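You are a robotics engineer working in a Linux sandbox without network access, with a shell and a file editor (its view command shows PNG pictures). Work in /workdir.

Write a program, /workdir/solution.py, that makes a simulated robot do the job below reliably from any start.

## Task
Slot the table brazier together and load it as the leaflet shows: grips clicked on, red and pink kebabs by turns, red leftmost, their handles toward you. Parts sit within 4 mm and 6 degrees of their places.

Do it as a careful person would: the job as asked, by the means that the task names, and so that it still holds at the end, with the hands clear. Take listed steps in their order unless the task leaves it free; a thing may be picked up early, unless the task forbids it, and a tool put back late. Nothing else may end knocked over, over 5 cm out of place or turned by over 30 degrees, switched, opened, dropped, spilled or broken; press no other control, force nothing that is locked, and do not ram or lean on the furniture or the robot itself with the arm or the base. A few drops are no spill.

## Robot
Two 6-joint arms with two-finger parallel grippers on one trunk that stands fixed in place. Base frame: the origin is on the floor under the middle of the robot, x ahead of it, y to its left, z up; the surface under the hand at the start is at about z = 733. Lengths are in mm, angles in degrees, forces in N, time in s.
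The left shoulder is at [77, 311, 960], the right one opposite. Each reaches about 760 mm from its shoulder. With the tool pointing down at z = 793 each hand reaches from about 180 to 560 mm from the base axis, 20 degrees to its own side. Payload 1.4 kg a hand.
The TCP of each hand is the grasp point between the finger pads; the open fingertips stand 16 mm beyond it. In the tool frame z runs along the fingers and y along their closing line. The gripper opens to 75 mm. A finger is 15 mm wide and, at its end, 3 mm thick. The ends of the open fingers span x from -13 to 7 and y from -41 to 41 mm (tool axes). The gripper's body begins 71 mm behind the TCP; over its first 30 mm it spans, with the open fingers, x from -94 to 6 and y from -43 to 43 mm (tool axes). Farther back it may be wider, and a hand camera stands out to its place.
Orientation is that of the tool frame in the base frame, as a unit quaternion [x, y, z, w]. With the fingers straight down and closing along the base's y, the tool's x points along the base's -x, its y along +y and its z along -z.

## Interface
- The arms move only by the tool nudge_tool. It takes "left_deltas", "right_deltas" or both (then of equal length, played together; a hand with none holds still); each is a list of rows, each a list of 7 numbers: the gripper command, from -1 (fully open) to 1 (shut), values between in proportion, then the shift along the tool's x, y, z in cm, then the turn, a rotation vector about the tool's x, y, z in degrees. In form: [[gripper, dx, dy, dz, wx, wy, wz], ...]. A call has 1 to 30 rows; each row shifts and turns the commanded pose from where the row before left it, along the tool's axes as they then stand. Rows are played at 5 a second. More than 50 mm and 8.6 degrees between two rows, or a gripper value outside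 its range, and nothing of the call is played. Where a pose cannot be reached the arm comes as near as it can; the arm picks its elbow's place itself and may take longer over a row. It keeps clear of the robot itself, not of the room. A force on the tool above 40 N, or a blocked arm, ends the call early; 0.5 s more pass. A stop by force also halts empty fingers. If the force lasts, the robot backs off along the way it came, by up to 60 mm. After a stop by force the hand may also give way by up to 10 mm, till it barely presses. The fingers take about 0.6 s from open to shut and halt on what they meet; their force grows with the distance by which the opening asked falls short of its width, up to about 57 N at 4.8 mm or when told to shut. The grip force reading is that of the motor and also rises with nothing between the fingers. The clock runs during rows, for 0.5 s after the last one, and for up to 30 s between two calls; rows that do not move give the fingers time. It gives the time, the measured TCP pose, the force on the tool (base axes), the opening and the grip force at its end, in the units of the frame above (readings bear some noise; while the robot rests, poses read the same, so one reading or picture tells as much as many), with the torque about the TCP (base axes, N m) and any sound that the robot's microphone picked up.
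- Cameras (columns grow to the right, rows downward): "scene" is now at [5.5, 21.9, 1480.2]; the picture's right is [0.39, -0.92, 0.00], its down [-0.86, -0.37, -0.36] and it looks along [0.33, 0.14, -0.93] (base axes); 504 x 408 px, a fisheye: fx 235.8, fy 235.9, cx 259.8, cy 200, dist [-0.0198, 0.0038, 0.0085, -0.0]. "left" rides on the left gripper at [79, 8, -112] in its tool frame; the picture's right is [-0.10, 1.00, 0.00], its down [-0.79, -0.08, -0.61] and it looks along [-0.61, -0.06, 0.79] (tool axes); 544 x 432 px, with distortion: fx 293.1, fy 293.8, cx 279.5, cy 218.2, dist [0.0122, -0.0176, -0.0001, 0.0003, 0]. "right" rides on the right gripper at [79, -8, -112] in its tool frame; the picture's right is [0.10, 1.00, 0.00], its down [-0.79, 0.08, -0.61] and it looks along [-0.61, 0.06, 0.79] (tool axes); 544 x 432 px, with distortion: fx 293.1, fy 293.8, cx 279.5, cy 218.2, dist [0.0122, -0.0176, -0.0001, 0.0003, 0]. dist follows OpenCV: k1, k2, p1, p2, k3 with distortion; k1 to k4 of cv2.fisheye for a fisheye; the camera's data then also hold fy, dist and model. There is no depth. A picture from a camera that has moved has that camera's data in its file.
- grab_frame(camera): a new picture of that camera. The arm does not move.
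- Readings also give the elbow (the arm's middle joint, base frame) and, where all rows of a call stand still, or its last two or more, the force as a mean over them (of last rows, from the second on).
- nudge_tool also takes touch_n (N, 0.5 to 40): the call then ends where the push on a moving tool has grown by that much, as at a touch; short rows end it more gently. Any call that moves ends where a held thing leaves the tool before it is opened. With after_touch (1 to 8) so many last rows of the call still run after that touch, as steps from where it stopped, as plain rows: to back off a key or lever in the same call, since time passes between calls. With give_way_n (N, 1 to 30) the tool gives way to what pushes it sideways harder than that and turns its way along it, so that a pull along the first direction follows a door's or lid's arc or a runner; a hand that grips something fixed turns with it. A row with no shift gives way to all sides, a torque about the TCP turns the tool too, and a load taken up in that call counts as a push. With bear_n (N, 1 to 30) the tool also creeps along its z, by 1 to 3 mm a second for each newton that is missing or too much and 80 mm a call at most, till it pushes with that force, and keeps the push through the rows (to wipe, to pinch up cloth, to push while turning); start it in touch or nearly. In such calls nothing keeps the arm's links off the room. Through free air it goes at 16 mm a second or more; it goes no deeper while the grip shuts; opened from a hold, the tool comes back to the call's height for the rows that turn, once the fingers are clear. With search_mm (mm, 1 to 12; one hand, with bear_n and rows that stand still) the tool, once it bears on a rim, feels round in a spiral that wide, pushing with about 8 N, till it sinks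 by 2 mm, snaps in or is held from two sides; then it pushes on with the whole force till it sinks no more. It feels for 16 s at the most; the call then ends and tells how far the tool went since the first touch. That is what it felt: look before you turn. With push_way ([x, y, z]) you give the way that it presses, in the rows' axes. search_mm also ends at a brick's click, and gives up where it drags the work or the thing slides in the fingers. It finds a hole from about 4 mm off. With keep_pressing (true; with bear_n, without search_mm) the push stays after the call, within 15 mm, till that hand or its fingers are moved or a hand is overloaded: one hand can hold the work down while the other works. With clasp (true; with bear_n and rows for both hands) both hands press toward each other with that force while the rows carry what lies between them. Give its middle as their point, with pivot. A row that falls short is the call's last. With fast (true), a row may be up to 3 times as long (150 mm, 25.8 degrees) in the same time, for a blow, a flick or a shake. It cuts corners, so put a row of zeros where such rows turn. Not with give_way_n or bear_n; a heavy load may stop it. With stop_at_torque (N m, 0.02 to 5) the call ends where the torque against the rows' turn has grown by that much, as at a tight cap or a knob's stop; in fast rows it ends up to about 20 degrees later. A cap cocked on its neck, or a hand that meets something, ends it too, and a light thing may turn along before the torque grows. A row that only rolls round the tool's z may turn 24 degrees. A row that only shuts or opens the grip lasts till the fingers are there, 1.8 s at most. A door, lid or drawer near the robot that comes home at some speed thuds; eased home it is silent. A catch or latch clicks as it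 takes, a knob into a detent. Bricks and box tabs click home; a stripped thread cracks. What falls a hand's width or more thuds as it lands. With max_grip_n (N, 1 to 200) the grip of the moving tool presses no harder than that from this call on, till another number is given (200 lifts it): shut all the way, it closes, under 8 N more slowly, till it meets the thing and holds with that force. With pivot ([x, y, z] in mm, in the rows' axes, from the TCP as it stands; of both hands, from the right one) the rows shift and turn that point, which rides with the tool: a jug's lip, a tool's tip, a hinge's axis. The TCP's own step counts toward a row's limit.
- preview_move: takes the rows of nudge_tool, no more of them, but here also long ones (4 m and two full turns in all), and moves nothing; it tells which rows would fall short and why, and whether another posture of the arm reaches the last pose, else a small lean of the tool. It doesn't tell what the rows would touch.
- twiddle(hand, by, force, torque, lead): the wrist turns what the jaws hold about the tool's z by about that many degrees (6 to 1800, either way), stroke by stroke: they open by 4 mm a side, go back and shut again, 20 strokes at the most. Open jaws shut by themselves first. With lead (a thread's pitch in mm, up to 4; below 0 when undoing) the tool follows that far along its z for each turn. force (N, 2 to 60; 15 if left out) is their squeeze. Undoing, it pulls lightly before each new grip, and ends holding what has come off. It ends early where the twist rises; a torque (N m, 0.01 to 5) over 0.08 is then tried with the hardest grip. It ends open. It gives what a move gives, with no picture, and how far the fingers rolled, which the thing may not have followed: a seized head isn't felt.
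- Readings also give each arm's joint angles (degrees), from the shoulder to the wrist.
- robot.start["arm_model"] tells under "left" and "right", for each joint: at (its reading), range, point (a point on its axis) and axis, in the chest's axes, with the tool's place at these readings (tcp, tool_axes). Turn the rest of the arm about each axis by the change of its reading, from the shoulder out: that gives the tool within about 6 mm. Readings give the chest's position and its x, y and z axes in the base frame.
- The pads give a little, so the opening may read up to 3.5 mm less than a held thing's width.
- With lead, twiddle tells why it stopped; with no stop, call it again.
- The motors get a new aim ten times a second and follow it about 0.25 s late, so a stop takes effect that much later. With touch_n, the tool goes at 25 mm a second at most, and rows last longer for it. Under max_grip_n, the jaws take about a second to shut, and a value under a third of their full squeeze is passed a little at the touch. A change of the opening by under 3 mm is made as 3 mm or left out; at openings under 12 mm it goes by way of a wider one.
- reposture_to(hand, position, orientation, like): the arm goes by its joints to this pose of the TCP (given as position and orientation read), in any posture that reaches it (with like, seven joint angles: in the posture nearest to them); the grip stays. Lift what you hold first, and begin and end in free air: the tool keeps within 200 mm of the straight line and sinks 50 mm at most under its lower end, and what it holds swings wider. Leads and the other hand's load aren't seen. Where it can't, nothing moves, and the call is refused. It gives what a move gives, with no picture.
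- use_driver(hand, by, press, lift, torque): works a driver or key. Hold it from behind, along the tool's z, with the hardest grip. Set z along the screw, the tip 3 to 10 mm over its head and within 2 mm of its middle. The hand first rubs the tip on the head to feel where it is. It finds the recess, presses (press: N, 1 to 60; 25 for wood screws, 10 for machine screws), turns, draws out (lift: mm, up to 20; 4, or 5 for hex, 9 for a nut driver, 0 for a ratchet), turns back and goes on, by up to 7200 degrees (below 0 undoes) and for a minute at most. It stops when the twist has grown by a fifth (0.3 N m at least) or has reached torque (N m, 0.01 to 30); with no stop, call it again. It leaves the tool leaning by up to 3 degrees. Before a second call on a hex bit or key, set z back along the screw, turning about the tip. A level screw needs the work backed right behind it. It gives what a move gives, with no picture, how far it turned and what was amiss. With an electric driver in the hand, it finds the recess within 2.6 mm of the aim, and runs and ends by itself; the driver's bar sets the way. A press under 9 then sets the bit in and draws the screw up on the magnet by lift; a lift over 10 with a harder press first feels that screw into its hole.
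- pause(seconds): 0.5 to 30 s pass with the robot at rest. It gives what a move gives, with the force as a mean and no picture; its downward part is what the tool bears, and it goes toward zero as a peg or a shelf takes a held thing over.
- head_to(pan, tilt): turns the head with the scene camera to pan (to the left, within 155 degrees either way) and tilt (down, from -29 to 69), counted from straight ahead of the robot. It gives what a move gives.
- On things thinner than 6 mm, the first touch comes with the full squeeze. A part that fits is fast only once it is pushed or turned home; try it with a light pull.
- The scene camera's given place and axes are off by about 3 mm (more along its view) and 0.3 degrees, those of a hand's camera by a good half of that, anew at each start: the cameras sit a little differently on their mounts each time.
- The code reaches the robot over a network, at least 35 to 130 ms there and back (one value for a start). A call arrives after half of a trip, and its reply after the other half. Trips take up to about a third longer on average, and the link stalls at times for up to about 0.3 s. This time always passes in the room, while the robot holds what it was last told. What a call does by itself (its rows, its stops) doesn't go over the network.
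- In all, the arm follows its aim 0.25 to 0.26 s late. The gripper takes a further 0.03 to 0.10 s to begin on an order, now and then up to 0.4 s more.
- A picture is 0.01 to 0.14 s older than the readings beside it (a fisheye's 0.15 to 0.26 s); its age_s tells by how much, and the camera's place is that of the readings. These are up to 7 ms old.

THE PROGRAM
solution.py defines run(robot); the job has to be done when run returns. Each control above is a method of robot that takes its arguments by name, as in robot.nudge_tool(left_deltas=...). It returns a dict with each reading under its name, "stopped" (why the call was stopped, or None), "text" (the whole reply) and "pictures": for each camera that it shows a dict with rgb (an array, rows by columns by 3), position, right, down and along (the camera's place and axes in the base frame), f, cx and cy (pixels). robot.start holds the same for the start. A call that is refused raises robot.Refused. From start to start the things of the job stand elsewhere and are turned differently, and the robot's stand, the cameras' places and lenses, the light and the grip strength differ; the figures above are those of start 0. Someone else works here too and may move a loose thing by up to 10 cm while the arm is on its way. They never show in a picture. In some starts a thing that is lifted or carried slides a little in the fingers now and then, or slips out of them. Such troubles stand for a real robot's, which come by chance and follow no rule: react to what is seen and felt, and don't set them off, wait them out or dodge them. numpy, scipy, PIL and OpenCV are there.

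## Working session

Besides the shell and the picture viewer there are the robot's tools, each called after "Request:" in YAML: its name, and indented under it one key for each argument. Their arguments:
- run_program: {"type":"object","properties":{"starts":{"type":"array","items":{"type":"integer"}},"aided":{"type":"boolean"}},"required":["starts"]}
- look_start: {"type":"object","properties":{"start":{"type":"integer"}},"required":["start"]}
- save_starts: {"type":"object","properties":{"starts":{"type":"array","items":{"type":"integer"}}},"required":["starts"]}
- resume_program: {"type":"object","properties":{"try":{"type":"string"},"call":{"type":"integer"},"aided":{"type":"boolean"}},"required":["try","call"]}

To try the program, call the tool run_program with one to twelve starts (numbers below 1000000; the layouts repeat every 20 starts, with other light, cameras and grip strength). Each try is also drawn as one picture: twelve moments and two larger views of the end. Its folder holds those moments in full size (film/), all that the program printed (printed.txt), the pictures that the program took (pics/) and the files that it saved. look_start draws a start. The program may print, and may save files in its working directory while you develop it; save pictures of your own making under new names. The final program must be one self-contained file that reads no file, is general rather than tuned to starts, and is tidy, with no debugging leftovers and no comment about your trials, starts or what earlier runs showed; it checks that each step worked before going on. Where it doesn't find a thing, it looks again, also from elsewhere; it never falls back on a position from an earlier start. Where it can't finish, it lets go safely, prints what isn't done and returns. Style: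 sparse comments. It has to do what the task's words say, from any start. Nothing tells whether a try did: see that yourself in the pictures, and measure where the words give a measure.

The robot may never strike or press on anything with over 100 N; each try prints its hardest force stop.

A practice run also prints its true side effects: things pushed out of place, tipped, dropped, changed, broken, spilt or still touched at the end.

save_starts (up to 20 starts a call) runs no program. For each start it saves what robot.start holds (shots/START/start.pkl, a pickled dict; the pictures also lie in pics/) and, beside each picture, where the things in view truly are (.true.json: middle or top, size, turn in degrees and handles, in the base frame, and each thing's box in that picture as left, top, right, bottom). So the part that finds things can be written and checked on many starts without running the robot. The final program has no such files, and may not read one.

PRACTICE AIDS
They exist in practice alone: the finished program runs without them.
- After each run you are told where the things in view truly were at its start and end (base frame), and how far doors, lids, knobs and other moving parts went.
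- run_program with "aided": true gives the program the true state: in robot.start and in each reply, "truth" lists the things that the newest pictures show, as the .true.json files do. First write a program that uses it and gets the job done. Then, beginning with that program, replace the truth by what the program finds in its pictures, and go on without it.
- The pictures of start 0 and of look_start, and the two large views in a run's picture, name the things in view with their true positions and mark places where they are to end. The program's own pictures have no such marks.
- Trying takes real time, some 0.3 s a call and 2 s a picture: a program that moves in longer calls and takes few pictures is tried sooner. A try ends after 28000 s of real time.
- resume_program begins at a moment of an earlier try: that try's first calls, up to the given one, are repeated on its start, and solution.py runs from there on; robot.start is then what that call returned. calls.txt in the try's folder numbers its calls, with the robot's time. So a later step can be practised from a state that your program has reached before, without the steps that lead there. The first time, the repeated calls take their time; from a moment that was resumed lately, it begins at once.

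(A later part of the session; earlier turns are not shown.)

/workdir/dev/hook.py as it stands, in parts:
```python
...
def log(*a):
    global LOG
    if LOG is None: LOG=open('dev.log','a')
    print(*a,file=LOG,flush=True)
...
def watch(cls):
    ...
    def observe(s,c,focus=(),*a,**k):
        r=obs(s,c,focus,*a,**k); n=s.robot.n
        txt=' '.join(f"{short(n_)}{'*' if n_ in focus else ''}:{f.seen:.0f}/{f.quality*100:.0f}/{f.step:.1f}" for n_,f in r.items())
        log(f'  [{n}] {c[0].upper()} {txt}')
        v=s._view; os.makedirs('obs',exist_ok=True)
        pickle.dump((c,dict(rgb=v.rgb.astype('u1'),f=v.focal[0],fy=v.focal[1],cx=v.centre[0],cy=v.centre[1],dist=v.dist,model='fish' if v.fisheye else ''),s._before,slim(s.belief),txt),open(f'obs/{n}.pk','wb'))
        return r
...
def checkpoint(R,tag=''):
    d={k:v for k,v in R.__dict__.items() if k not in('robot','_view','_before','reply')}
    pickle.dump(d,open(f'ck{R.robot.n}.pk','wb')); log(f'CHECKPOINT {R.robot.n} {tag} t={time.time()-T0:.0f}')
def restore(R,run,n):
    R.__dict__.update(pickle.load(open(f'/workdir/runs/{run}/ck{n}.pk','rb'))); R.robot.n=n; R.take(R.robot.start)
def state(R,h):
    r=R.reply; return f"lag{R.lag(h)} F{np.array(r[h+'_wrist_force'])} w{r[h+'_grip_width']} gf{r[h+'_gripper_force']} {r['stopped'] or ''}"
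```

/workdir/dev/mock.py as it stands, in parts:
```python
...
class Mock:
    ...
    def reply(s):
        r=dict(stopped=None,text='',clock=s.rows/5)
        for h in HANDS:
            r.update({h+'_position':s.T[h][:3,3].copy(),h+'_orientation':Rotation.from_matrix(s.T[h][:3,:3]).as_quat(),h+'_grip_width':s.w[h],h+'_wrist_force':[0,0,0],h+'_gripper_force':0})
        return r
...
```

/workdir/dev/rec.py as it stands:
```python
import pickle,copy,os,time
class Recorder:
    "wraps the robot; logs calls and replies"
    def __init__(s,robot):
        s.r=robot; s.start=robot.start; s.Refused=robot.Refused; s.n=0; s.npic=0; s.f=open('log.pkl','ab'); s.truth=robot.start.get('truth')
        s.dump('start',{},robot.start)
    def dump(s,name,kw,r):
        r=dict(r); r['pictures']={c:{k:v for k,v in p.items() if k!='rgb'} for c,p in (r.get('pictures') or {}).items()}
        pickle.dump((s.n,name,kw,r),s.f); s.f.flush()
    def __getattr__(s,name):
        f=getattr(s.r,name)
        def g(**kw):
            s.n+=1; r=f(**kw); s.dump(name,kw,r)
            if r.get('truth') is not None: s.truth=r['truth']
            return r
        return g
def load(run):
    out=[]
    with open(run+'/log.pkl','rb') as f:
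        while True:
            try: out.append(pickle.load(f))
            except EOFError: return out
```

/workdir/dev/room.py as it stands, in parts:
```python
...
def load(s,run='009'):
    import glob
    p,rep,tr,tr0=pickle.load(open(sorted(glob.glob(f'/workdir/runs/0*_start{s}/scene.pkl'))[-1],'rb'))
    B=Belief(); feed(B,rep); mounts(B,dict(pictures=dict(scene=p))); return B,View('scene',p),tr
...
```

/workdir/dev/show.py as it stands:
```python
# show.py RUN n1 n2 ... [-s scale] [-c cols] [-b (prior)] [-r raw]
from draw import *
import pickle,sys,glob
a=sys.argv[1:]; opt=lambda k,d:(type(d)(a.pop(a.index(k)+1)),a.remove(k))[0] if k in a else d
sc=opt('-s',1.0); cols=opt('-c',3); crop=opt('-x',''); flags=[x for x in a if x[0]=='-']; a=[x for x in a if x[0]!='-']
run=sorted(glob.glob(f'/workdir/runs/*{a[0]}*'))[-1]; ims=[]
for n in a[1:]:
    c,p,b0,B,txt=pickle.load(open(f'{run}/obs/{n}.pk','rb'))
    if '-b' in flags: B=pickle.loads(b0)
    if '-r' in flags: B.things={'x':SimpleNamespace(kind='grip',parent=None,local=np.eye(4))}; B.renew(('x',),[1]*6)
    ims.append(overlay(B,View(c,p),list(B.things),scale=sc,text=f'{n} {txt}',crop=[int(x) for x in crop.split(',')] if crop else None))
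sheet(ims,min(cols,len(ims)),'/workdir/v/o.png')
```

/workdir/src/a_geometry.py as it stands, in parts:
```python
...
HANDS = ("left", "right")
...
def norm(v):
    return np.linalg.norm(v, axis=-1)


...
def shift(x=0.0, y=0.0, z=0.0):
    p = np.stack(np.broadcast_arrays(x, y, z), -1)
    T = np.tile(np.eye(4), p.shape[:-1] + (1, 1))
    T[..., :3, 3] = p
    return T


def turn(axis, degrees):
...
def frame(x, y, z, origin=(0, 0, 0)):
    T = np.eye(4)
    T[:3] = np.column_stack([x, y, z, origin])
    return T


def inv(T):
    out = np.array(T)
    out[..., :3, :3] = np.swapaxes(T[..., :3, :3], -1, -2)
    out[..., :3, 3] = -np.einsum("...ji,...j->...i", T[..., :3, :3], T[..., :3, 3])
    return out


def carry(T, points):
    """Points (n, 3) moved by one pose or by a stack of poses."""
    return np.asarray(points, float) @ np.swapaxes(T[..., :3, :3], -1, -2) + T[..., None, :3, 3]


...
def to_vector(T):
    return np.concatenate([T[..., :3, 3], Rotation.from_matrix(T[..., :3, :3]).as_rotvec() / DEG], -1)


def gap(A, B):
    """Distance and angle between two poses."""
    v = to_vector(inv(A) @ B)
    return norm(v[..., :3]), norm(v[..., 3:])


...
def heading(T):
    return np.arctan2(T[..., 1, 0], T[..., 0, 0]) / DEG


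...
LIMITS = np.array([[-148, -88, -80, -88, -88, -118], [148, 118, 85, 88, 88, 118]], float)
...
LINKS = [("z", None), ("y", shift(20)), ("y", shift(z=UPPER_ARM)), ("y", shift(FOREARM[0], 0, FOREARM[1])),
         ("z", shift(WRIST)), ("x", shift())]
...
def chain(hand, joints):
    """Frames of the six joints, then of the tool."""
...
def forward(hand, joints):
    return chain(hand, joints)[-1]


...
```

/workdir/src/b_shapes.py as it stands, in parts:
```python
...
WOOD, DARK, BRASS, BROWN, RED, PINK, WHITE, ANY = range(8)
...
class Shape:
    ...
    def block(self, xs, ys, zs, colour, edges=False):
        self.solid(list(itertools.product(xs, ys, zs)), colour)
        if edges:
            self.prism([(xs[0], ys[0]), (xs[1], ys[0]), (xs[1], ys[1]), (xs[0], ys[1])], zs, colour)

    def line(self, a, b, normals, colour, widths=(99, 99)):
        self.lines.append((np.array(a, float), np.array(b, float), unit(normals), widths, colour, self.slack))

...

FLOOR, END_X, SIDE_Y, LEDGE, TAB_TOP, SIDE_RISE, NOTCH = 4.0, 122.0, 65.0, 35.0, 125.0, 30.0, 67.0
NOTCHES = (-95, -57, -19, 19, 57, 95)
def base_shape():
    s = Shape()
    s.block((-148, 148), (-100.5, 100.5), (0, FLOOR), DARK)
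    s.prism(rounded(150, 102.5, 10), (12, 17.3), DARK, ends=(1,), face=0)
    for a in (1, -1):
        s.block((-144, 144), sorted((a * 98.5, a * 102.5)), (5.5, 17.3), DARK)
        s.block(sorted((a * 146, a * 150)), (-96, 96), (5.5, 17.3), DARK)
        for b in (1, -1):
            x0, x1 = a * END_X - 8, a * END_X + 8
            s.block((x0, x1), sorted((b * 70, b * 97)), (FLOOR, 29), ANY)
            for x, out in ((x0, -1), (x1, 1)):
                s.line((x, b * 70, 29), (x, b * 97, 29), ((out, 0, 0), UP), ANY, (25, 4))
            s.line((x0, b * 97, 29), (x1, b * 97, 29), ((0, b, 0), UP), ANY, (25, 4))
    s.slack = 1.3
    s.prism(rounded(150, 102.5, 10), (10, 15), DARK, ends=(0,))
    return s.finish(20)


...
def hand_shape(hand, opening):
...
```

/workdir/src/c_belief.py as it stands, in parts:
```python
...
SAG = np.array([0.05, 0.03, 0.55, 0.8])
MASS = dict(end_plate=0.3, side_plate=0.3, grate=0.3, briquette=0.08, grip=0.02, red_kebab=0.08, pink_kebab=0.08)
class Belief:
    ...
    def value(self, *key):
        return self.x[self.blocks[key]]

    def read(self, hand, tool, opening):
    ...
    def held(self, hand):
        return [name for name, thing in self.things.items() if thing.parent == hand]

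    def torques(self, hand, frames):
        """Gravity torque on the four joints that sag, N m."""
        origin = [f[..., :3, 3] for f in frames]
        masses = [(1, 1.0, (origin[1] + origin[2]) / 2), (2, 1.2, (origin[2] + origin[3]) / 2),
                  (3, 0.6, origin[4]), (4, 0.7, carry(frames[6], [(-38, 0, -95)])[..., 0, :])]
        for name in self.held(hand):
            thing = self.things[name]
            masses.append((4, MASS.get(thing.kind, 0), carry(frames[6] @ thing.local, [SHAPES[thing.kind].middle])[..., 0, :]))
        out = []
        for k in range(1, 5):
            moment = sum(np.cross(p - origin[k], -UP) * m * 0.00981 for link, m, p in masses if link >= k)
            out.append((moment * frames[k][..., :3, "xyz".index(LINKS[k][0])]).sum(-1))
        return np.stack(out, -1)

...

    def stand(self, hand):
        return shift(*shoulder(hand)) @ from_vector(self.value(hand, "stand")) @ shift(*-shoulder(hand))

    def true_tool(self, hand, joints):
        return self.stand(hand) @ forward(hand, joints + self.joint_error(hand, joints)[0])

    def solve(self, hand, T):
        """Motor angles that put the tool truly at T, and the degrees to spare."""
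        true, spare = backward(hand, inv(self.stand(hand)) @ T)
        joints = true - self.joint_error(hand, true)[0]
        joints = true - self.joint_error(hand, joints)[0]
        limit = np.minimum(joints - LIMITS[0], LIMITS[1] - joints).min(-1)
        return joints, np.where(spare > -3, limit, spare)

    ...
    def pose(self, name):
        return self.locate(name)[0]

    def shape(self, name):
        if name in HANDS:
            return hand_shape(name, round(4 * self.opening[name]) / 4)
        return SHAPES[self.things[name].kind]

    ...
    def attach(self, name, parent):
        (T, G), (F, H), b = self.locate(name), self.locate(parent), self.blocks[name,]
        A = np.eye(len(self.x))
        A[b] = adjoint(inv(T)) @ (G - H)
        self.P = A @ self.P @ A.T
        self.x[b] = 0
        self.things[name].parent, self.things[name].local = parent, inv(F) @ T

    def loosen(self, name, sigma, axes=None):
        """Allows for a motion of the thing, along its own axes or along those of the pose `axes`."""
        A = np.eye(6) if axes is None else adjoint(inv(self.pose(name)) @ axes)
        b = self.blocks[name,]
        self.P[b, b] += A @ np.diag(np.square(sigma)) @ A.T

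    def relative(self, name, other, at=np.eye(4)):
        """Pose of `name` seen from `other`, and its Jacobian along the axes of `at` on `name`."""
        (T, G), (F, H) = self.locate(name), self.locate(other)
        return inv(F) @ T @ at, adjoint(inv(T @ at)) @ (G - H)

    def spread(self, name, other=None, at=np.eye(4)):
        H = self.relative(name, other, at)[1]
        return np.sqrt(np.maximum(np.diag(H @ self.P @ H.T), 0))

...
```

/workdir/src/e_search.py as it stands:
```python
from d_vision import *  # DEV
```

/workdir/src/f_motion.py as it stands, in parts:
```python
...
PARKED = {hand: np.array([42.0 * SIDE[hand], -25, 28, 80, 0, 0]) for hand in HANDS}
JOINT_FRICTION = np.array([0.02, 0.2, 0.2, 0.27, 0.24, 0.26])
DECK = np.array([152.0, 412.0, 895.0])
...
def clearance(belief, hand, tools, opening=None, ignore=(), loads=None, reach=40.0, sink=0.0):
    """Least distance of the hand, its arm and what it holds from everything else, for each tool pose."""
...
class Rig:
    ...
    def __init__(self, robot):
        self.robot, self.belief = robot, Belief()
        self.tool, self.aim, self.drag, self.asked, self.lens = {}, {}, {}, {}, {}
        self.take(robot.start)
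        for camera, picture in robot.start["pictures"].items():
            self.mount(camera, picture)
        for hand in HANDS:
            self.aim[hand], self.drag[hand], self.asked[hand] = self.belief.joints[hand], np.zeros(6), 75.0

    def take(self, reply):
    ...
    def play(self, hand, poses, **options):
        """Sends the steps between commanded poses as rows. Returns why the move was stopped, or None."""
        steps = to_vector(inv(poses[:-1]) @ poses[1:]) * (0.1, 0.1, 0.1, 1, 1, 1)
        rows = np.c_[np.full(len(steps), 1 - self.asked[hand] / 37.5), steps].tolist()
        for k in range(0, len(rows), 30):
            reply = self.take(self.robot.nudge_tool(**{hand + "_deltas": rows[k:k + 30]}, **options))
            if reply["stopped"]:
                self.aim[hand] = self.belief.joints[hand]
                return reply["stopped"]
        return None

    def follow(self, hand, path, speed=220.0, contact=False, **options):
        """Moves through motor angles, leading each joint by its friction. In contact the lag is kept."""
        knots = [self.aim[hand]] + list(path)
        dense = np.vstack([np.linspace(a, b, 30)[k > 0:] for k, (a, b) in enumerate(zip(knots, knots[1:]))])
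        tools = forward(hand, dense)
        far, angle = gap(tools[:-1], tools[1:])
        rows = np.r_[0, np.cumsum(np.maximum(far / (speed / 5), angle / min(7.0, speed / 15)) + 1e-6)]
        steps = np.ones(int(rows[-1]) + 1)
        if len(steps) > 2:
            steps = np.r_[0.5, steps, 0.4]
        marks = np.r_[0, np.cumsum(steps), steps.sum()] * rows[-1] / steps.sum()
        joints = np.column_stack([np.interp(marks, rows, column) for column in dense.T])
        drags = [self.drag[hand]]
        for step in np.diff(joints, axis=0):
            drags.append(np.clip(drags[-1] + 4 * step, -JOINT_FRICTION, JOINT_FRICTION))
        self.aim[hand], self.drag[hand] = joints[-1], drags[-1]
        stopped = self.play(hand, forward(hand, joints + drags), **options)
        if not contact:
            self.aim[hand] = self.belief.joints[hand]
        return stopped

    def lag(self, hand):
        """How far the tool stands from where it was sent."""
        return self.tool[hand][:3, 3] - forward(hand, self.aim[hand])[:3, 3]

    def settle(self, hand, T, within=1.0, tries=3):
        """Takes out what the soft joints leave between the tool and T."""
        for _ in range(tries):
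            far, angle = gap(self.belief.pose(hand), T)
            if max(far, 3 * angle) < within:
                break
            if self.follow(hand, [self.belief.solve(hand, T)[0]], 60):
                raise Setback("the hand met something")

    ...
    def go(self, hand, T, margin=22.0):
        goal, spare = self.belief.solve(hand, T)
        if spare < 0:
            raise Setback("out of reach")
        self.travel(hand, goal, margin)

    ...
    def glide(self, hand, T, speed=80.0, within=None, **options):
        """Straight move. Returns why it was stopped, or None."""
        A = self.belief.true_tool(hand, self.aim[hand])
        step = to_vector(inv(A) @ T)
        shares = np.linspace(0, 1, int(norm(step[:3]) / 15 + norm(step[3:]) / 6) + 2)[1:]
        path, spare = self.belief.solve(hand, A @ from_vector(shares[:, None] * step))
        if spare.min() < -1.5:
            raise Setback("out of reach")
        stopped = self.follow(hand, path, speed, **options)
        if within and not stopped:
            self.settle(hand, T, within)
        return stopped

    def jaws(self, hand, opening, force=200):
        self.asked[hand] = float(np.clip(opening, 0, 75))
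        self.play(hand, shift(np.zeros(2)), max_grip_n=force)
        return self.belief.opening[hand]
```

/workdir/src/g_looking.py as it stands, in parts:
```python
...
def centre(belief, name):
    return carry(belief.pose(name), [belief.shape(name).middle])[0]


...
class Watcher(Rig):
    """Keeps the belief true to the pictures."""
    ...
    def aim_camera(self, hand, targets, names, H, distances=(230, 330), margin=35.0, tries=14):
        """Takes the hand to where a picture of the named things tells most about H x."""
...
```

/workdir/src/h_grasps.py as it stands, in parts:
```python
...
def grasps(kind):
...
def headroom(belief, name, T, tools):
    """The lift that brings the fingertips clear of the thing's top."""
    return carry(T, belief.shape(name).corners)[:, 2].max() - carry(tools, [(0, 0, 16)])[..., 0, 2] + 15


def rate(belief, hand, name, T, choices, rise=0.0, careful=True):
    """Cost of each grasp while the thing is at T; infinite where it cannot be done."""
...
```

Request:
resume_program:
  try: "011_start19"
  call: 31

```text
start 19: the program ran to its end; ended at 194 s after 73 calls; force stops 0; side effects: none; picture: runs/014_start19/film.png
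truly, at the start (base frame, mm): brazier base middle [527.0, 58.0, 747.0], turned -93.0 degrees; brazier end plate middle [550.0, 380.0, 801.0], turned -90.0 degrees; notched side plate middle [440.0, 380.0, 776.0], turned -90.0 degrees; brazier end plate middle [688.0, 409.0, 744.0], turned -76.0 degrees; notched side plate middle [495.0, 380.0, 776.0], turned -90.0 degrees; coal grate middle [319.0, 430.0, 749.0], turned -88.0 degrees; charcoal briquette middle [360.0, -56.0, 749.0], turned 69.0 degrees; charcoal briquette middle [299.0, 97.0, 749.0], turned 174.0 degrees; lamb cube kebab middle [504.0, -218.0, 751.0], turned -84.0 degrees; minced kebab middle [514.0, -312.0, 751.0], turned -84.0 degrees; lamb cube kebab middle [509.0, -265.0, 751.0], turned -84.0 degrees; minced kebab middle [528.0, -452.0, 751.0], turned -84.0 degrees; lamb cube kebab middle [523.0, -405.0, 751.0], turned -84.0 degrees; minced kebab middle [519.0, -358.0, 751.0], turned -84.0 degrees; wooden carrying grip middle [308.0, -206.0, 739.0], turned 64.0 degrees; wooden carrying grip middle [273.0, -313.0, 746.0], turned -94.0 degrees
truly, at the end (base frame, mm): brazier base middle [527.0, 58.0, 747.0], turned -93.0 degrees; brazier end plate middle [550.0, 380.0, 801.0], turned -90.0 degrees; notched side plate middle [440.0, 380.0, 776.0], turned -90.0 degrees; brazier end plate middle [688.0, 409.0, 744.0], turned -76.0 degrees; notched side plate middle [495.0, 380.0, 776.0], turned -90.0 degrees; coal grate middle [319.0, 430.0, 749.0], turned -88.0 degrees; charcoal briquette middle [360.0, -56.0, 749.0], turned 69.0 degrees; charcoal briquette middle [299.0, 97.0, 749.0], turned 174.0 degrees; lamb cube kebab middle [504.0, -218.0, 751.0], turned -84.0 degrees; minced kebab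 middle [514.0, -312.0, 751.0], turned -84.0 degrees; lamb cube kebab middle [509.0, -265.0, 751.0], turned -84.0 degrees; minced kebab middle [528.0, -452.0, 751.0], turned -84.0 degrees; lamb cube kebab middle [523.0, -405.0, 751.0], turned -84.0 degrees; minced kebab middle [519.0, -358.0, 751.0], turned -84.0 degrees; wooden carrying grip middle [308.0, -206.0, 739.0], turned 64.0 degrees; wooden carrying grip middle [273.0, -313.0, 746.0], turned -94.0 degrees
```

```bash
cd /workdir && cat $(ls -d runs/* | tail -1)/dev.log
```

```text
zero x [0.  0.  0.1 0.1 0.1 0.2 0.2 0.2] z [ 0.   0.   0.   0.   0.   0.   0.  -0.1] std [0.1 0.  0. ]
zero long x [0.3 0.3 0.3 0.3 0.3 0.4 0.4 0.4] z [-0.1 -0.1 -0.1 -0.2 -0.2 -0.2 -0.2 -0.3] std [0.  0.  0.1]
down fast x [-0.9 -0.5 -1.9 -1.3 -1.2 -1.1 -1.1 -0.8] z [ 0.9  2.  -0.2  1.5  0.5  0.9  0.9  0.9] std [0.4 0.2 0.6]
down rest4 x [-0.9 -0.9 -1.7 -1.6 -0.7 -1.1 -0.5 -1.4] z [1.1 0.8 0.1 0.4 1.2 1.  1.6 0. ] std [0.4 0.4 0.5]
down slow x [-1.2 -1.  -0.2 -0.8 -0.4 -0.2 -0.2  0. ] z [0.2 1.2 1.6 1.3 1.3 1.6 1.9 2.8] std [0.4 0.3 0.7]
up slow x [ 0.5  0.6  0.7 -0.3  0.2 -0.1 -0.3 -0.3] z [-1.9 -2.3 -2.2 -2.7 -2.3 -2.8 -2.4 -2.6] std [0.4 0.4 0.3]
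up fast x [-1.2 -1.1 -1.  -0.7 -0.5 -0.3 -0.4 -0.3] z [-2.6 -3.2 -3.  -2.3 -2.8 -3.9 -3.  -2.8] std [0.3 0.2 0.4]
tiny x [-0.2 -0.1 -0.3 -0.2 -0.2 -0.1 -0.1 -0.1] z [-2.7 -2.5 -2.5 -2.4 -2.3 -2.2 -2.1 -2. ] std [0.1 0.  0.2]
touch x [-1.6 -1.7 -1.  -0.7 -0.7 -0.4 -1.2 -0.9] z [-0.8 -1.5 -0.2 -0.1  0.3  1.1 -0.3  0.1] std [0.4 0.1 0.7]
```

```bash
cd /workdir && python3 - <<'E'
p='src/c_belief.py'; s=open(p).read()
a=s.index("    def torques("); b=s.index("    def stand(")
s=s[:a]+'''    def torques(self, hand, joints, links=True):
        """Gravity torque on the joints from what the hand holds and perhaps from the arm itself, N m."""
        frames = chain(hand, joints)
        origin = [f[..., :3, 3] for f in frames]
        masses = [(1, 1.0, (origin[1] + origin[2]) / 2), (2, 1.2, (origin[2] + origin[3]) / 2),
                  (3, 0.6, origin[4]), (5, 0.7, carry(frames[6], [(-38, 0, -95)])[..., 0, :])] * links
        for name in self.held(hand):
            thing = self.things[name]
            mass, point = MASS.get(thing.kind, (0, (0, 0, 0)))
            masses.append((5, mass, carry(frames[6] @ thing.local, [point])[..., 0, :]))
        out = np.zeros_like(joints)
        for k in range(1, 6):
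            axis = frames[k][..., :3, "xyz".index(LINKS[k][0])]
            for link, mass, p in masses:
                if link >= k:
                    lever = p - origin[k]
                    out[..., k] += 0.00981 * mass * (lever[..., 0] * axis[..., 1] - lever[..., 1] * axis[..., 0])
        return out

    def joint_error(self, hand, joints):
        torque = self.torques(hand, joints)[..., 1:5]
        error = np.zeros_like(joints) + self.value(hand, "zero") + self.value(hand, "play")
        error[..., 1:5] += torque * (SAG + self.value(hand, "sag"))
        return error, torque

'''+s[b:]
a=s.index("MASS = "); b=s.index("\n",a)
s=s[:a]+'''MASS = dict(end_plate=(0.45, (0, 0, 47)), side_plate=(0.45, (0, 0, 37)), grate=(0.45, (0, 0, 3)),
            briquette=(0.07, (0, 0, 0)), red_kebab=(0.08, (-10, 0, 0)), pink_kebab=(0.08, (-10, 0, 0)))'''+s[b:]
open(p,'w').write(s)
p='src/b_shapes.py'; s=open(p).read()
s=s.replace("NOTCH = 4.0,","NOTCH = 9.0,").replace("s.block((-148, 148), (-100.5, 100.5), (0, FLOOR), DARK)","s.block((-148, 148), (-100.5, 100.5), (4, FLOOR), DARK)")
open(p,'w').write(s)
p='src/f_motion.py'; s=open(p).read()
s=s.replace("JOINT_FRICTION = np.array([0.02, 0.2, 0.2, 0.27, 0.24, 0.26])","JOINT_FRICTION = np.array([0.03, 0.24, 0.08, 0.22, 0.24, 0.26])\nJOINT_GIVE = np.array([0.17, 0.17, 0.17, 4.0, 4.0, 4.0])")
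s=s.replace("self.tool, self.aim, self.drag, self.asked, self.lens = {}, {}, {}, {}, {}","self.tool, self.lens, self.aim, self.command, self.drag, self.trim, self.asked = ({} for _ in range(7))")
s=s.replace('''            self.aim[hand], self.drag[hand], self.asked[hand] = self.belief.joints[hand], np.zeros(6), 75.0
''','''            self.aim[hand] = self.command[hand] = self.belief.joints[hand]
            self.drag[hand], self.trim[hand], self.asked[hand] = np.zeros(6), np.zeros(6), 75.0
''')
s=s.replace('''                self.aim[hand] = self.belief.joints[hand]
                return reply["stopped"]
        return None
''','''                self.aim[hand] = self.belief.joints[hand]
                self.command[hand] = self.aim[hand] + self.lead(hand, self.aim[hand]) + self.drag[hand]
                return reply["stopped"]
        return None

    def lead(self, hand, joints):
        """What the command needs beyond the motor angles to bear the load."""
        return self.trim[hand] - JOINT_GIVE * self.belief.torques(hand, joints, links=False)
''')
a=s.index("        self.aim[hand], self.drag[hand] = joints[-1], drags[-1]"); b=s.index("    def lag(")
s=s[:a]+'''        commands = joints + drags + self.lead(hand, joints)
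        commands[0] = self.command[hand]
        commands[1:] = np.clip(commands[1:], *LIMITS)
        self.aim[hand], self.drag[hand], self.command[hand] = joints[-1], drags[-1], commands[-1]
        stopped = self.play(hand, forward(hand, commands), **options)
        if not contact and not stopped:
            miss = 0.75 * (self.aim[hand] - self.belief.joints[hand])
            self.aim[hand] = self.aim[hand] - miss
            if self.belief.held(hand):
                self.trim[hand] = self.trim[hand] + miss
            else:
                self.command[hand] = self.command[hand] - miss
        return stopped

    def relax(self, hand):
        """Ends all pushing and bearing, so that the hand stays put when it lets go."""
        self.aim[hand], self.trim[hand], self.drag[hand] = self.belief.joints[hand], np.zeros(6), np.zeros(6)
        self.play(hand, forward(hand, np.linspace(self.command[hand], self.aim[hand], 4)))
        self.command[hand] = self.aim[hand]

'''+s[b:]
s=s.replace("def settle(self, hand, T, within=1.0, tries=3):","def settle(self, hand, T, within=1.2, tries=3):")
s=s.replace('''            far, angle = gap(self.belief.pose(hand), T)
            if max(far, 3 * angle) < within:
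''','''            A = self.belief.pose(hand)
            if max(norm((A - T)[:3, 3] * (1, 1, 0.5)), 2 * gap(A, T)[1]) < within:
''')
s=s.replace('''        A = self.belief.true_tool(hand, self.aim[hand])
''','''        A = self.belief.true_tool(hand, self.aim[hand])
''')
open(p,'w').write(s)
E
cat > solution.py <<'E'
import sys; sys.path[:0]=['/workdir/src','/workdir/dev']
from h_grasps import *
from hook import *
watch(Watcher)
def tr(R,key):
    return [(t['centre'],t['yaw'],t['tilt']) for t in R.robot.truth if key in t['name']]
def run(robot):
    R=Watcher(Recorder(robot)); restore(R,'012_start19',68); B=R.belief; h='left'
    for k in HANDS: R.command[k]=R.aim[k]=B.joints[k]
    name='end_plate2'; G=[g for g in grasps('end_plate') if g.style=='swing']
    R.aim_camera(h,centre(B,name),[name],B.relative(name,None)[1],(200,260),30); R.observe(h,[name])
    log(to_vector(B.pose(name)),B.spread(name),carry(B.pose(name),B.shape(name).corners)[:,2].min(), carry(B.pose(name),[(15,0,125),(-15,0,125),(45,16,33),(-45,16,33),(45,-16,33),(-45,-16,33)])[:,2])
    c0=rate(B,h,name,B.pose(name),G,50)+[g.cost for g in G]
    for k in np.argsort(c0)[:5]: log(c0[k],to_vector(G[k].T),B.solve(h,B.pose(name)@G[k].T))
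    g=G[c0.argmin()]
    R.jaws(h,g.opening)
    T=lambda z=0:shift(z=z)@B.pose(name)@g.T
    up=headroom(B,name,B.pose(name),T())
    R.go(h,T(up)); log('at standoff',to_vector(inv(T(up))@B.pose(h)),state(R,h))
    R.observe(h,[name]); log('err',to_vector(inv(T(up))@B.pose(h)),B.spread(name,h,g.T))
    R.glide(h,T(8),60,within=1.2); log('near',to_vector(inv(T(8))@B.pose(h)),state(R,h))
    R.observe(h,[name]); log('err',to_vector(inv(T(8))@B.pose(h)),B.spread(name,h,g.T))
    checkpoint(R,'over tab')
E
cd dev; sed -i 's/R.__dict__.update(pickle.load/R.__dict__.update(pickle.load/' hook.py
```

```text
(no output)
```

Request:
resume_program:
  try: "012_start19"
  call: 68
  aided: true

```text
start 19: the program crashed; ended at 124 s after 3 calls; force stops 0; side effects: none; picture: runs/015_start19/film.png
truly, at the start (base frame, mm): brazier base middle [527.0, 58.0, 747.0], turned -93.0 degrees; brazier end plate middle [550.0, 380.0, 801.0], turned -90.0 degrees; notched side plate middle [440.0, 380.0, 776.0], turned -90.0 degrees; brazier end plate middle [688.0, 409.0, 744.0], turned -76.0 degrees; notched side plate middle [495.0, 380.0, 776.0], turned -90.0 degrees; coal grate middle [319.0, 430.0, 749.0], turned -88.0 degrees; charcoal briquette middle [360.0, -56.0, 749.0], turned 69.0 degrees; charcoal briquette middle [299.0, 97.0, 749.0], turned 174.0 degrees; lamb cube kebab middle [504.0, -218.0, 751.0], turned -84.0 degrees; minced kebab middle [514.0, -312.0, 751.0], turned -84.0 degrees; lamb cube kebab middle [509.0, -265.0, 751.0], turned -84.0 degrees; minced kebab middle [528.0, -452.0, 751.0], turned -84.0 degrees; lamb cube kebab middle [523.0, -405.0, 751.0], turned -84.0 degrees; minced kebab middle [519.0, -358.0, 751.0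], turned -84.0 degrees; wooden carrying grip middle [308.0, -206.0, 739.0], turned 64.0 degrees; wooden carrying grip middle [273.0, -313.0, 746.0], turned -94.0 degrees
truly, at the end (base frame, mm): brazier base middle [527.0, 58.0, 747.0], turned -93.0 degrees; brazier end plate middle [520.0, -64.0, 804.0], turned 177.0 degrees; notched side plate middle [440.0, 380.0, 776.0], turned -90.0 degrees; brazier end plate middle [688.0, 409.0, 744.0], turned -76.0 degrees; notched side plate middle [495.0, 380.0, 776.0], turned -90.0 degrees; coal grate middle [319.0, 430.0, 749.0], turned -88.0 degrees; charcoal briquette middle [360.0, -56.0, 749.0], turned 69.0 degrees; charcoal briquette middle [299.0, 97.0, 749.0], turned 174.0 degrees; lamb cube kebab middle [504.0, -218.0, 751.0], turned -84.0 degrees; minced kebab middle [514.0, -312.0, 751.0], turned -84.0 degrees; lamb cube kebab middle [509.0, -265.0, 751.0], turned -84.0 degrees; minced kebab middle [528.0, -452.0, 751.0], turned -84.0 degrees; lamb cube kebab middle [523.0, -405.0, 751.0], turned -84.0 degrees; minced kebab middle [519.0, -358.0, 751.0], turned -84.0 degrees; wooden carrying grip middle [308.0, -206.0, 739.0], turned 64.0 degrees; wooden carrying grip middle [273.0, -313.0, 746.0], turned -94.0 degrees
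Traceback (most recent call last):
  File "solution.py", line 19, in run
    R.go(h,T(up)); log('at standoff',to_vector(inv(T(up))@B.pose(h)),state(R,h))
    ~~~~^^^^^^^^^
  File "/workdir/src/f_motion.py", line 224, in go
    raise Setback("out of reach")
f_motion.Setback: out of reach
```

```bash
cd /workdir && cat $(ls -d runs/* | tail -1)/dev.log; tail -2 runs/012_start19/calls.txt;  tail -2 runs/015_start19/calls.txt
```

```text
  [70] L E2*:55/63/1.6
[748.3 425.3 753.2  82.8 -64.2 -54.8] [0.7 0.5 0.7 0.2 0.2 0.1] 731.9090879233457 [733.6 733.6 763.8 763.9 732.2 732.3]
inf [  0.    8.5  99.5  35.2  35.2 -84.9] (array([  9.5,  89.6, -76.6, 112.1,  -0.4, 176.3]), array(-156.4))
inf [  0.    7.8 100.2  35.2  35.2 -84.9] (array([  9.5,  89.7, -76.6, 112. ,  -0.4, 176.3]), array(-155.8))
inf [  0.   10.3 100.1  41.   41.  -83.1] (array([  9.3,  88.4, -76.6, 105.7,   0.1, 175.9]), array(-126.4))
inf [  0.    9.5 100.7  41.   41.  -83.1] (array([  9.3,  88.4, -76.6, 105.7,   0.1, 175.9]), array(-125.9))
inf [  0.    8.7 101.3  41.   41.  -83.1] (array([  9.3,  88.5, -76.6, 105.6,   0.1, 175.9]), array(-125.4))
67 112.8 s grab_frame
68 118.3 s nudge_tool
70 122.8 s grab_frame
71 124.1 s nudge_tool
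```

```bash
cd /workdir/dev && python3 show.py 015 70 -s 1.6 && python3 - <<'E'
from mock import *
from h_grasps import *
c,p,b0,B,txt=pickle.load(open('/workdir/runs/015_start19/obs/70.pk','rb'))
name='end_plate2';h='left'
G=[g for g in grasps('end_plate') if g.style=='swing']; print(len(G))
tools=B.pose(name)@np.array([g.T for g in G]); sp=B.solve(h,tools)[1]
for g,T,s in zip(G,tools,sp):
    if s>0: print(np.round(T[:3,2],2),np.round(T[:3,0],2),'%.0f'%s,'low %.1f'%(carry(T,hand_shape(h,52).corners)[:,2].min()-TABLE),'room %.1f'%clearance(B,h,T,52,(name,),{},12,12))
E
```

```text
284
[ 1.   0.2 -0.1] [-0.1 -0.  -1. ] 5 low -82.8 room -82.8
[ 1.   0.2 -0.1] [-0.1 -0.  -1. ] 5 low -82.9 room -82.9
[ 1.   0.2 -0.1] [-0.1 -0.  -1. ] 5 low -83.0 room -83.0
[ 1.   0.2 -0.1] [-0.1 -0.  -1. ] 6 low -83.2 room -83.2
[ 1.   0.2 -0.1] [-0.1 -0.  -1. ] 6 low -83.4 room -83.4
[ 0.9  0.2 -0.2] [-0.2 -0.1 -1. ] 18 low -65.3 room -65.3
[ 0.9  0.2 -0.2] [-0.2 -0.1 -1. ] 18 low -65.5 room -65.5
[ 0.9  0.2 -0.2] [-0.2 -0.1 -1. ] 18 low -65.8 room -65.8
[ 0.9  0.2 -0.2] [-0.2 -0.1 -1. ] 18 low -66.0 room -66.0
[ 0.9  0.2 -0.2] [-0.2 -0.1 -1. ] 18 low -66.5 room -66.5
[ 0.9  0.2 -0.4] [-0.3 -0.1 -0.9] 31 low -46.6 room -46.6
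[ 0.9  0.2 -0.4] [-0.3 -0.1 -0.9] 32 low -47.0 room -47.0
[ 0.9  0.2 -0.4] [-0.3 -0.1 -0.9] 32 low -47.3 room -47.3
[ 0.9  0.2 -0.4] [-0.3 -0.1 -0.9] 32 low -47.7 room -47.7
[ 0.9  0.2 -0.4] [-0.3 -0.1 -0.9] 32 low -48.4 room -48.4
[ 0.8  0.2 -0.5] [-0.5 -0.1 -0.9] 46 low -27.1 room -27.1
[ 0.8  0.2 -0.5] [-0.5 -0.1 -0.9] 46 low -27.5 room -27.5
[ 0.8  0.2 -0.5] [-0.5 -0.1 -0.9] 46 low -28.0 room -28.0
[ 0.8  0.2 -0.5] [-0.5 -0.1 -0.9] 46 low -28.5 room -28.5
[ 0.8  0.2 -0.5] [-0.5 -0.1 -0.9] 47 low -29.4 room -29.4
[ 0.8  0.2 -0.6] [-0.6 -0.1 -0.8] 61 low -7.0 room -7.0
[ 0.8  0.2 -0.6] [-0.6 -0.1 -0.8] 61 low -7.6 room -7.6
[ 0.8  0.2 -0.6] [-0.6 -0.1 -0.8] 61 low -8.2 room -8.2
[ 0.8  0.2 -0.6] [-0.6 -0.1 -0.8] 61 low -8.7 room -8.7
[ 0.8  0.2 -0.6] [-0.6 -0.1 -0.8] 61 low -9.9 room -9.9
[ 0.7  0.2 -0.7] [-0.7 -0.2 -0.7] 61 low -3.5 room -2.5
[ 0.7  0.2 -0.7] [-0.7 -0.2 -0.7] 61 low -4.2 room -2.4
[ 0.7  0.2 -0.7] [-0.7 -0.2 -0.7] 61 low -4.9 room -2.7
[ 0.7  0.2 -0.7] [-0.7 -0.2 -0.7] 60 low -5.6 room -2.6
[ 0.7  0.2 -0.7] [-0.7 -0.2 -0.7] 60 low -7.0 room -2.0
[ 0.6  0.2 -0.8] [-0.8 -0.2 -0.6] 58 low -3.2 room -2.4
[ 0.6  0.2 -0.8] [-0.8 -0.2 -0.6] 58 low -3.9 room -2.8
[ 0.6  0.2 -0.8] [-0.8 -0.2 -0.6] 58 low -4.7 room -2.0
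[ 0.6  0.2 -0.8] [-0.8 -0.2 -0.6] 58 low -5.5 room -1.4
[ 0.6  0.2 -0.8] [-0.8 -0.2 -0.6] 57 low -7.1 room -2.8
[ 0.5  0.1 -0.8] [-0.8 -0.2 -0.5] 51 low -2.7 room -1.3
[ 0.5  0.1 -0.8] [-0.8 -0.2 -0.5] 51 low -3.6 room -2.1
[ 0.5  0.1 -0.8] [-0.8 -0.2 -0.5] 50 low -4.4 room -2.8
[ 0.5  0.1 -0.8] [-0.8 -0.2 -0.5] 50 low -5.3 room -2.2
[ 0.4  0.1 -0.9] [-0.9 -0.2 -0.4] 27 low -2.1 room -0.2
[ 0.4  0.1 -0.9] [-0.9 -0.2 -0.4] 27 low -3.0 room -1.1
[ 0.4  0.1 -0.9] [-0.9 -0.2 -0.4] 27 low -4.0 room -2.0
[ 0.4  0.1 -0.9] [-0.9 -0.2 -0.4] 26 low -4.9 room -2.4
```

View /workdir/v/o.png

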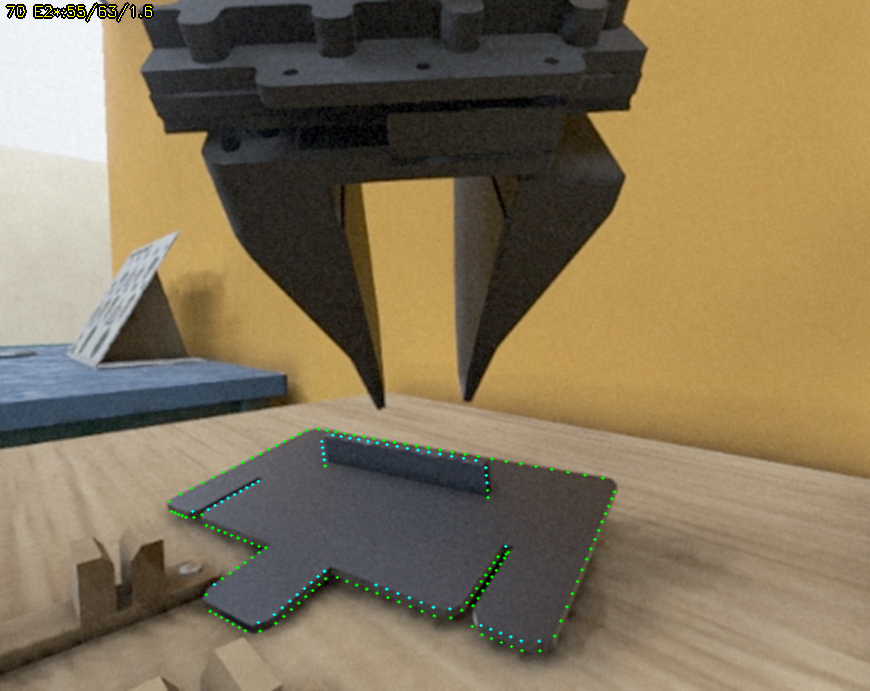

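```bash
cd /workdir && cat > src/h_grasps.py <<'E'
from g_looking import *  # DEV


# ---------------------------------------------------------------- grasps

X_AXIS, Y_AXIS = np.eye(3)[:2]
GRASP = np.dtype([("T", float, (4, 4)), ("cost", float), ("give", float), ("floor", float), ("width", float),
                  ("opening", float), ("force", float), ("style", "U5")])


def pinches(points, closing, leans, bite, give, width, opening, cost=0.0, force=200, floor=1.5, style="flat"):
    """Tool poses on a thing. The fingertips reach `bite` past a point, or up to `give` less where the table is in
    the way, and lean from the thing's upright about the closing line."""
    rows = []
    for (k, point), y, lean in itertools.product(enumerate(points), (closing, -closing), leans):
        T = frame(np.cross(UP, y), y, -UP, point) @ turn("y", lean) @ shift(z=bite - 16)
        rows.append((T, cost + 0.5 * (k > 0), give, floor, width, opening, force, style))
    return rows


def span(limit, step):
    return np.arange(-limit, limit + 1, step)


GRASPS = dict(
    end_plate=pinches([(0, 0, 92), (35, 0, 80), (-35, 0, 80)], Y_AXIS, span(50, 10), 8, 0, 3, 24)
    + pinches([(0, 0, 106), (0, 0, 110)], X_AXIS, span(150, 7.5), 6, 8, 30, 50, 2, floor=0, style="swing"),
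    side_plate=pinches([(0, 0, 55), (38, 0, 55), (-38, 0, 55)], Y_AXIS, span(50, 10), 10, 0, 3, 22),
    grate=pinches([(0, 0, 19)], X_AXIS, span(32, 8), 8, 0, 5, 28),
    briquette=pinches([(0, 0, 0), (15, 0, 0), (-15, 0, 0)], Y_AXIS, span(40, 10), 4, 0, 36, 58, force=20, style="edge"),
    grip=pinches([(0, 0, 16)], Y_AXIS, span(40, 10), 8, 0, 13, 34)
    + pinches([(0, 0, 11)], X_AXIS, span(127.5, 7.5), 7, 7, 60, 75, 1),
    red_kebab=pinches([(-112, 0, 0), (-135, 0, 0)], Y_AXIS, span(48, 8), 5, 0, 15, 32))
GRASPS["pink_kebab"] = GRASPS["red_kebab"]


def lowest(hand, tools, openings):
    """Height over the table of the open hand's lowest corner."""
    out = np.zeros(len(tools))
    for size in set(openings):
        out[openings == size] = carry(tools[openings == size], hand_shape(hand, size).corners)[..., 2].min(-1)
    return out - TABLE


def grasps_at(hand, kind, T):
    """The grasps that the table leaves on a thing at T."""
    choices = np.array(GRASPS[kind], GRASP).view(np.recarray)
    tools = T @ choices.T_
    back = np.maximum(choices.floor - lowest(hand, tools, choices.opening), 0) / np.maximum(-tools[:, 2, 2], 1e-3)
    choices.T_ = choices.T_ @ shift(z=-back)
    choices.cost += 0.2 * back
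    return choices[back <= choices.give]


def inside(shape, points):
    """Distance of points from a shape, both in its frame."""
    heights = points @ shape.planes[:, :3].T + shape.planes[:, 3]
    return np.maximum.reduceat(heights, np.cumsum(shape.counts) - shape.counts, -1).min(-1)


def headroom(belief, name, T, tools):
    """The lift that brings the fingertips clear of the thing's top."""
    return carry(T, belief.shape(name).corners)[:, 2].max() - carry(tools, [(0, 0, 16)])[..., 0, 2] + 15


def rate(belief, hand, name, T, choices, rise=0.0, careful=True):
    """Cost of each grasp while the thing is at T; infinite where it cannot be done."""
    tools = T @ choices.T_
    lifted = shift(z=np.maximum(headroom(belief, name, T, tools), rise)) @ tools
    spare = np.minimum(belief.solve(hand, tools)[1], belief.solve(hand, lifted)[1] + 1)
    tilt = np.arccos(np.clip(-tools[:, 2, 2], -1, 1)) / DEG
    possible = (spare > 2.5) & (lowest(hand, tools, choices.opening) > choices.floor - 0.5)
    cost = np.where(possible, (tilt / 40) ** 2 + 8 / np.maximum(spare, 1), np.inf)
    for size in set(choices.opening[possible & careful]):
        k = np.flatnonzero((choices.opening == size) & possible)
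        room = clearance(belief, hand, np.array([tools[k], lifted[k]]), size, (name, OTHER[hand]), {}, 12, 12).min(0)
        own = inside(belief.shape(name), carry(choices.T_[k], hand_shape(hand, size).skin)).min(-1)
        cost[k] += np.where((room > 2) & (own > 1.5), 0.2 * (12 - room), np.inf)
    return cost
E
sed -i 's/("T", float/("pose", float/; s/\.T_/.pose/g' src/h_grasps.py
cat > solution.py <<'E'
import sys; sys.path[:0]=['/workdir/src','/workdir/dev']
from h_grasps import *
from hook import *
watch(Watcher)
def tr(R,key):
    return [(t['centre'],t['yaw'],t['tilt']) for t in R.robot.truth if key in t['name']]
def run(robot):
    R=Watcher(Recorder(robot)); restore(R,'012_start19',68); B=R.belief; h='left'
    for k in HANDS: R.command[k]=R.aim[k]=B.joints[k]
    name='end_plate2'
    T=B.pose(name); n=T[:3,1]*np.sign(T[2,1]); p=T[:3,3]
    W=shift(p[0],p[1],0)@turn('z',heading(T))@turn('x',99.15); W[2,3]+=TABLE-carry(W,B.shape(name).corners)[:,2].min()
    B.put(name,'end_plate',W,[.1]*6); B.loosen(name,[1.5,1.5,0,0,0,1],shift(*centre(B,name)))
    R.aim_camera(h,centre(B,name),[name],B.relative(name,None)[1],(200,260),30); R.observe(h,[name])
    G=grasps_at(h,'end_plate',B.pose(name)); c0=rate(B,h,name,B.pose(name),G,120)+G.cost
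    for k in np.argsort(c0)[:4]: log(c0[k],to_vector(G[k].pose),B.solve(h,B.pose(name)@G[k].pose))
    g=G[c0.argmin()]
    R.jaws(h,g.opening)
    T=lambda z=0:shift(z=z)@B.pose(name)@g.pose
    up=headroom(B,name,B.pose(name),T())
    R.go(h,T(up)); log('at standoff',to_vector(inv(T(up))@B.pose(h)),state(R,h))
    R.observe(h,[name]); log('err',to_vector(inv(T(up))@B.pose(h)),B.spread(name,h,g.pose))
    R.glide(h,T(8),60,within=1.2); log('near',to_vector(inv(T(8))@B.pose(h)),state(R,h))
    R.observe(h,[name]); log('err',to_vector(inv(T(8))@B.pose(h)),B.spread(name,h,g.pose))
    R.aim_camera('right',centre(B,name)+(0,0,50),[name],B.relative(name,None)[1],(250,400),60); R.observe('right',[name])
    checkpoint(R,'over tab')
    for z in (2,-1,-3,-5):
        R.glide(h,T(z),30,contact=True); log(z,(B.pose(h)-T())[:3,3],state(R,h))
    R.glide(h,T(-3),30,contact=True)
    R.jaws(h,0,15); log('closed',(B.pose(h)-T())[:3,3],state(R,h))
    B.attach(name,h); A=B.pose(h); L=B.things[name].local.copy()
    for z in (15,50,90,130):
        s=R.glide(h,shift(z=z)@A,50,contact=True); R.observe('right',extra=0); R.observe(h,extra=0); log(z,state(R,h),tr(R,'end plate'))
    R.jaws(h,0); R.observe(h,extra=0); log('tight',state(R,h),tr(R,'end plate'))
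    checkpoint(R,'hanging')
E
```

```text
(no output)
```

Request:
resume_program:
  try: "012_start19"
  call: 68
  aided: true

```text
start 19: the program crashed; ended at 124 s after 3 calls; force stops 0; side effects: none; picture: runs/016_start19/film.png
truly, at the start (base frame, mm): brazier base middle [527.0, 58.0, 747.0], turned -93.0 degrees; brazier end plate middle [550.0, 380.0, 801.0], turned -90.0 degrees; notched side plate middle [440.0, 380.0, 776.0], turned -90.0 degrees; brazier end plate middle [688.0, 409.0, 744.0], turned -76.0 degrees; notched side plate middle [495.0, 380.0, 776.0], turned -90.0 degrees; coal grate middle [319.0, 430.0, 749.0], turned -88.0 degrees; charcoal briquette middle [360.0, -56.0, 749.0], turned 69.0 degrees; charcoal briquette middle [299.0, 97.0, 749.0], turned 174.0 degrees; lamb cube kebab middle [504.0, -218.0, 751.0], turned -84.0 degrees; minced kebab middle [514.0, -312.0, 751.0], turned -84.0 degrees; lamb cube kebab middle [509.0, -265.0, 751.0], turned -84.0 degrees; minced kebab middle [528.0, -452.0, 751.0], turned -84.0 degrees; lamb cube kebab middle [523.0, -405.0, 751.0], turned -84.0 degrees; minced kebab middle [519.0, -358.0, 751.0], turned -84.0 degrees; wooden carrying grip middle [308.0, -206.0, 739.0], turned 64.0 degrees; wooden carrying grip middle [273.0, -313.0, 746.0], turned -94.0 degrees
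truly, at the end (base frame, mm): brazier base middle [527.0, 58.0, 747.0], turned -93.0 degrees; brazier end plate middle [520.0, -64.0, 804.0], turned 177.0 degrees; notched side plate middle [440.0, 380.0, 776.0], turned -90.0 degrees; brazier end plate middle [688.0, 409.0, 744.0], turned -76.0 degrees; notched side plate middle [495.0, 380.0, 776.0], turned -90.0 degrees; coal grate middle [319.0, 430.0, 749.0], turned -88.0 degrees; charcoal briquette middle [360.0, -56.0, 749.0], turned 69.0 degrees; charcoal briquette middle [299.0, 97.0, 749.0], turned 174.0 degrees; lamb cube kebab middle [504.0, -218.0, 751.0], turned -84.0 degrees; minced kebab middle [514.0, -312.0, 751.0], turned -84.0 degrees; lamb cube kebab middle [509.0, -265.0, 751.0], turned -84.0 degrees; minced kebab middle [528.0, -452.0, 751.0], turned -84.0 degrees; lamb cube kebab middle [523.0, -405.0, 751.0], turned -84.0 degrees; minced kebab middle [519.0, -358.0, 751.0], turned -84.0 degrees; wooden carrying grip middle [308.0, -206.0, 739.0], turned 64.0 degrees; wooden carrying grip middle [273.0, -313.0, 746.0], turned -94.0 degrees
Traceback (most recent call last):
  File "solution.py", line 21, in run
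    R.go(h,T(up)); log('at standoff',to_vector(inv(T(up))@B.pose(h)),state(R,h))
    ~~~~^^^^^^^^^
  File "/workdir/src/f_motion.py", line 224, in go
    raise Setback("out of reach")
f_motion.Setback: out of reach
```

```bash
cd /workdir && cat $(ls -d runs/* | tail -1)/dev.log
```

```text
  [70] L E2*:55/58/1.4
inf [  0.    8.5  91.3  23.5  23.5 -87.8] (array([  9.8,  92.2, -76.6, 124.6,  -1.3, 177.2]), array(-222.4))
inf [  0.    9.8  93.3  29.4  29.4 -86.5] (array([  9.6,  90.7, -76.6, 118.6,  -1. , 176.7]), array(-191.7))
inf [  0.   10.8  95.2  35.2  35.2 -84.9] (array([  9.5,  89.3, -76.6, 112.3,  -0.6, 176.3]), array(-160.4))
inf [  0.   11.5  97.2  41.   41.  -83.1] (array([  9.3,  88.2, -76.6, 105.8,  -0.1, 175.8]), array(-128.9))
```

```bash
cd /workdir/dev && python3 show.py 016 70 -s 3 -x 80,240,420,420 && python3 - <<'E'
from mock import *
from h_grasps import *
c,p,b0,B,txt=pickle.load(open('/workdir/runs/016_start19/obs/70.pk','rb'))
name='end_plate2';h='left'; P=B.pose(name)
G=grasps_at(h,'end_plate',P); print(len(G))
tools=P@G.pose; sp=B.solve(h,tools)[1]
for g,T,s in zip(G,tools,sp):
    if s>0: print(np.round(T[:3,2],2),'%.0f'%s,'lift %.0f'%B.solve(h,shift(z=120)@T)[1],'cost %.1f'%g.cost,'low %.1f'%(carry(T,hand_shape(h,52).corners)[:,2].min()-TABLE),'room %.1f'%clearance(B,h,T,50,(name,),{},12,12),'own %.1f'%inside(B.shape(name),carry(g.pose,hand_shape(h,50).skin)).min())
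print(to_vector(B.pose('rack')))
E
```

```text
48
[ 0.7  0.2 -0.7] 62 lift 72 cost 3.3 low -0.0 room -1.3 own 6.9
[ 0.6  0.2 -0.8] 59 lift 58 cost 3.1 low -0.0 room -1.3 own 6.0
[ 0.5  0.1 -0.8] 50 lift 38 cost 3.0 low -0.0 room -1.3 own 5.5
[ 0.4  0.1 -0.9] 26 lift -18 cost 2.8 low -0.0 room 1.9 own 5.2
[ 0.7  0.2 -0.7] 62 lift 74 cost 4.0 low -0.0 room -4.0 own 10.0
[ 0.6  0.2 -0.8] 59 lift 60 cost 3.8 low -0.0 room -1.4 own 10.0
[ 0.5  0.1 -0.8] 53 lift 41 cost 3.6 low -0.0 room -1.0 own 8.9
[ 0.4  0.1 -0.9] 30 lift -15 cost 3.5 low -0.0 room -0.0 own 6.8
[440. 380. 733.   0.   0. -90.]
```

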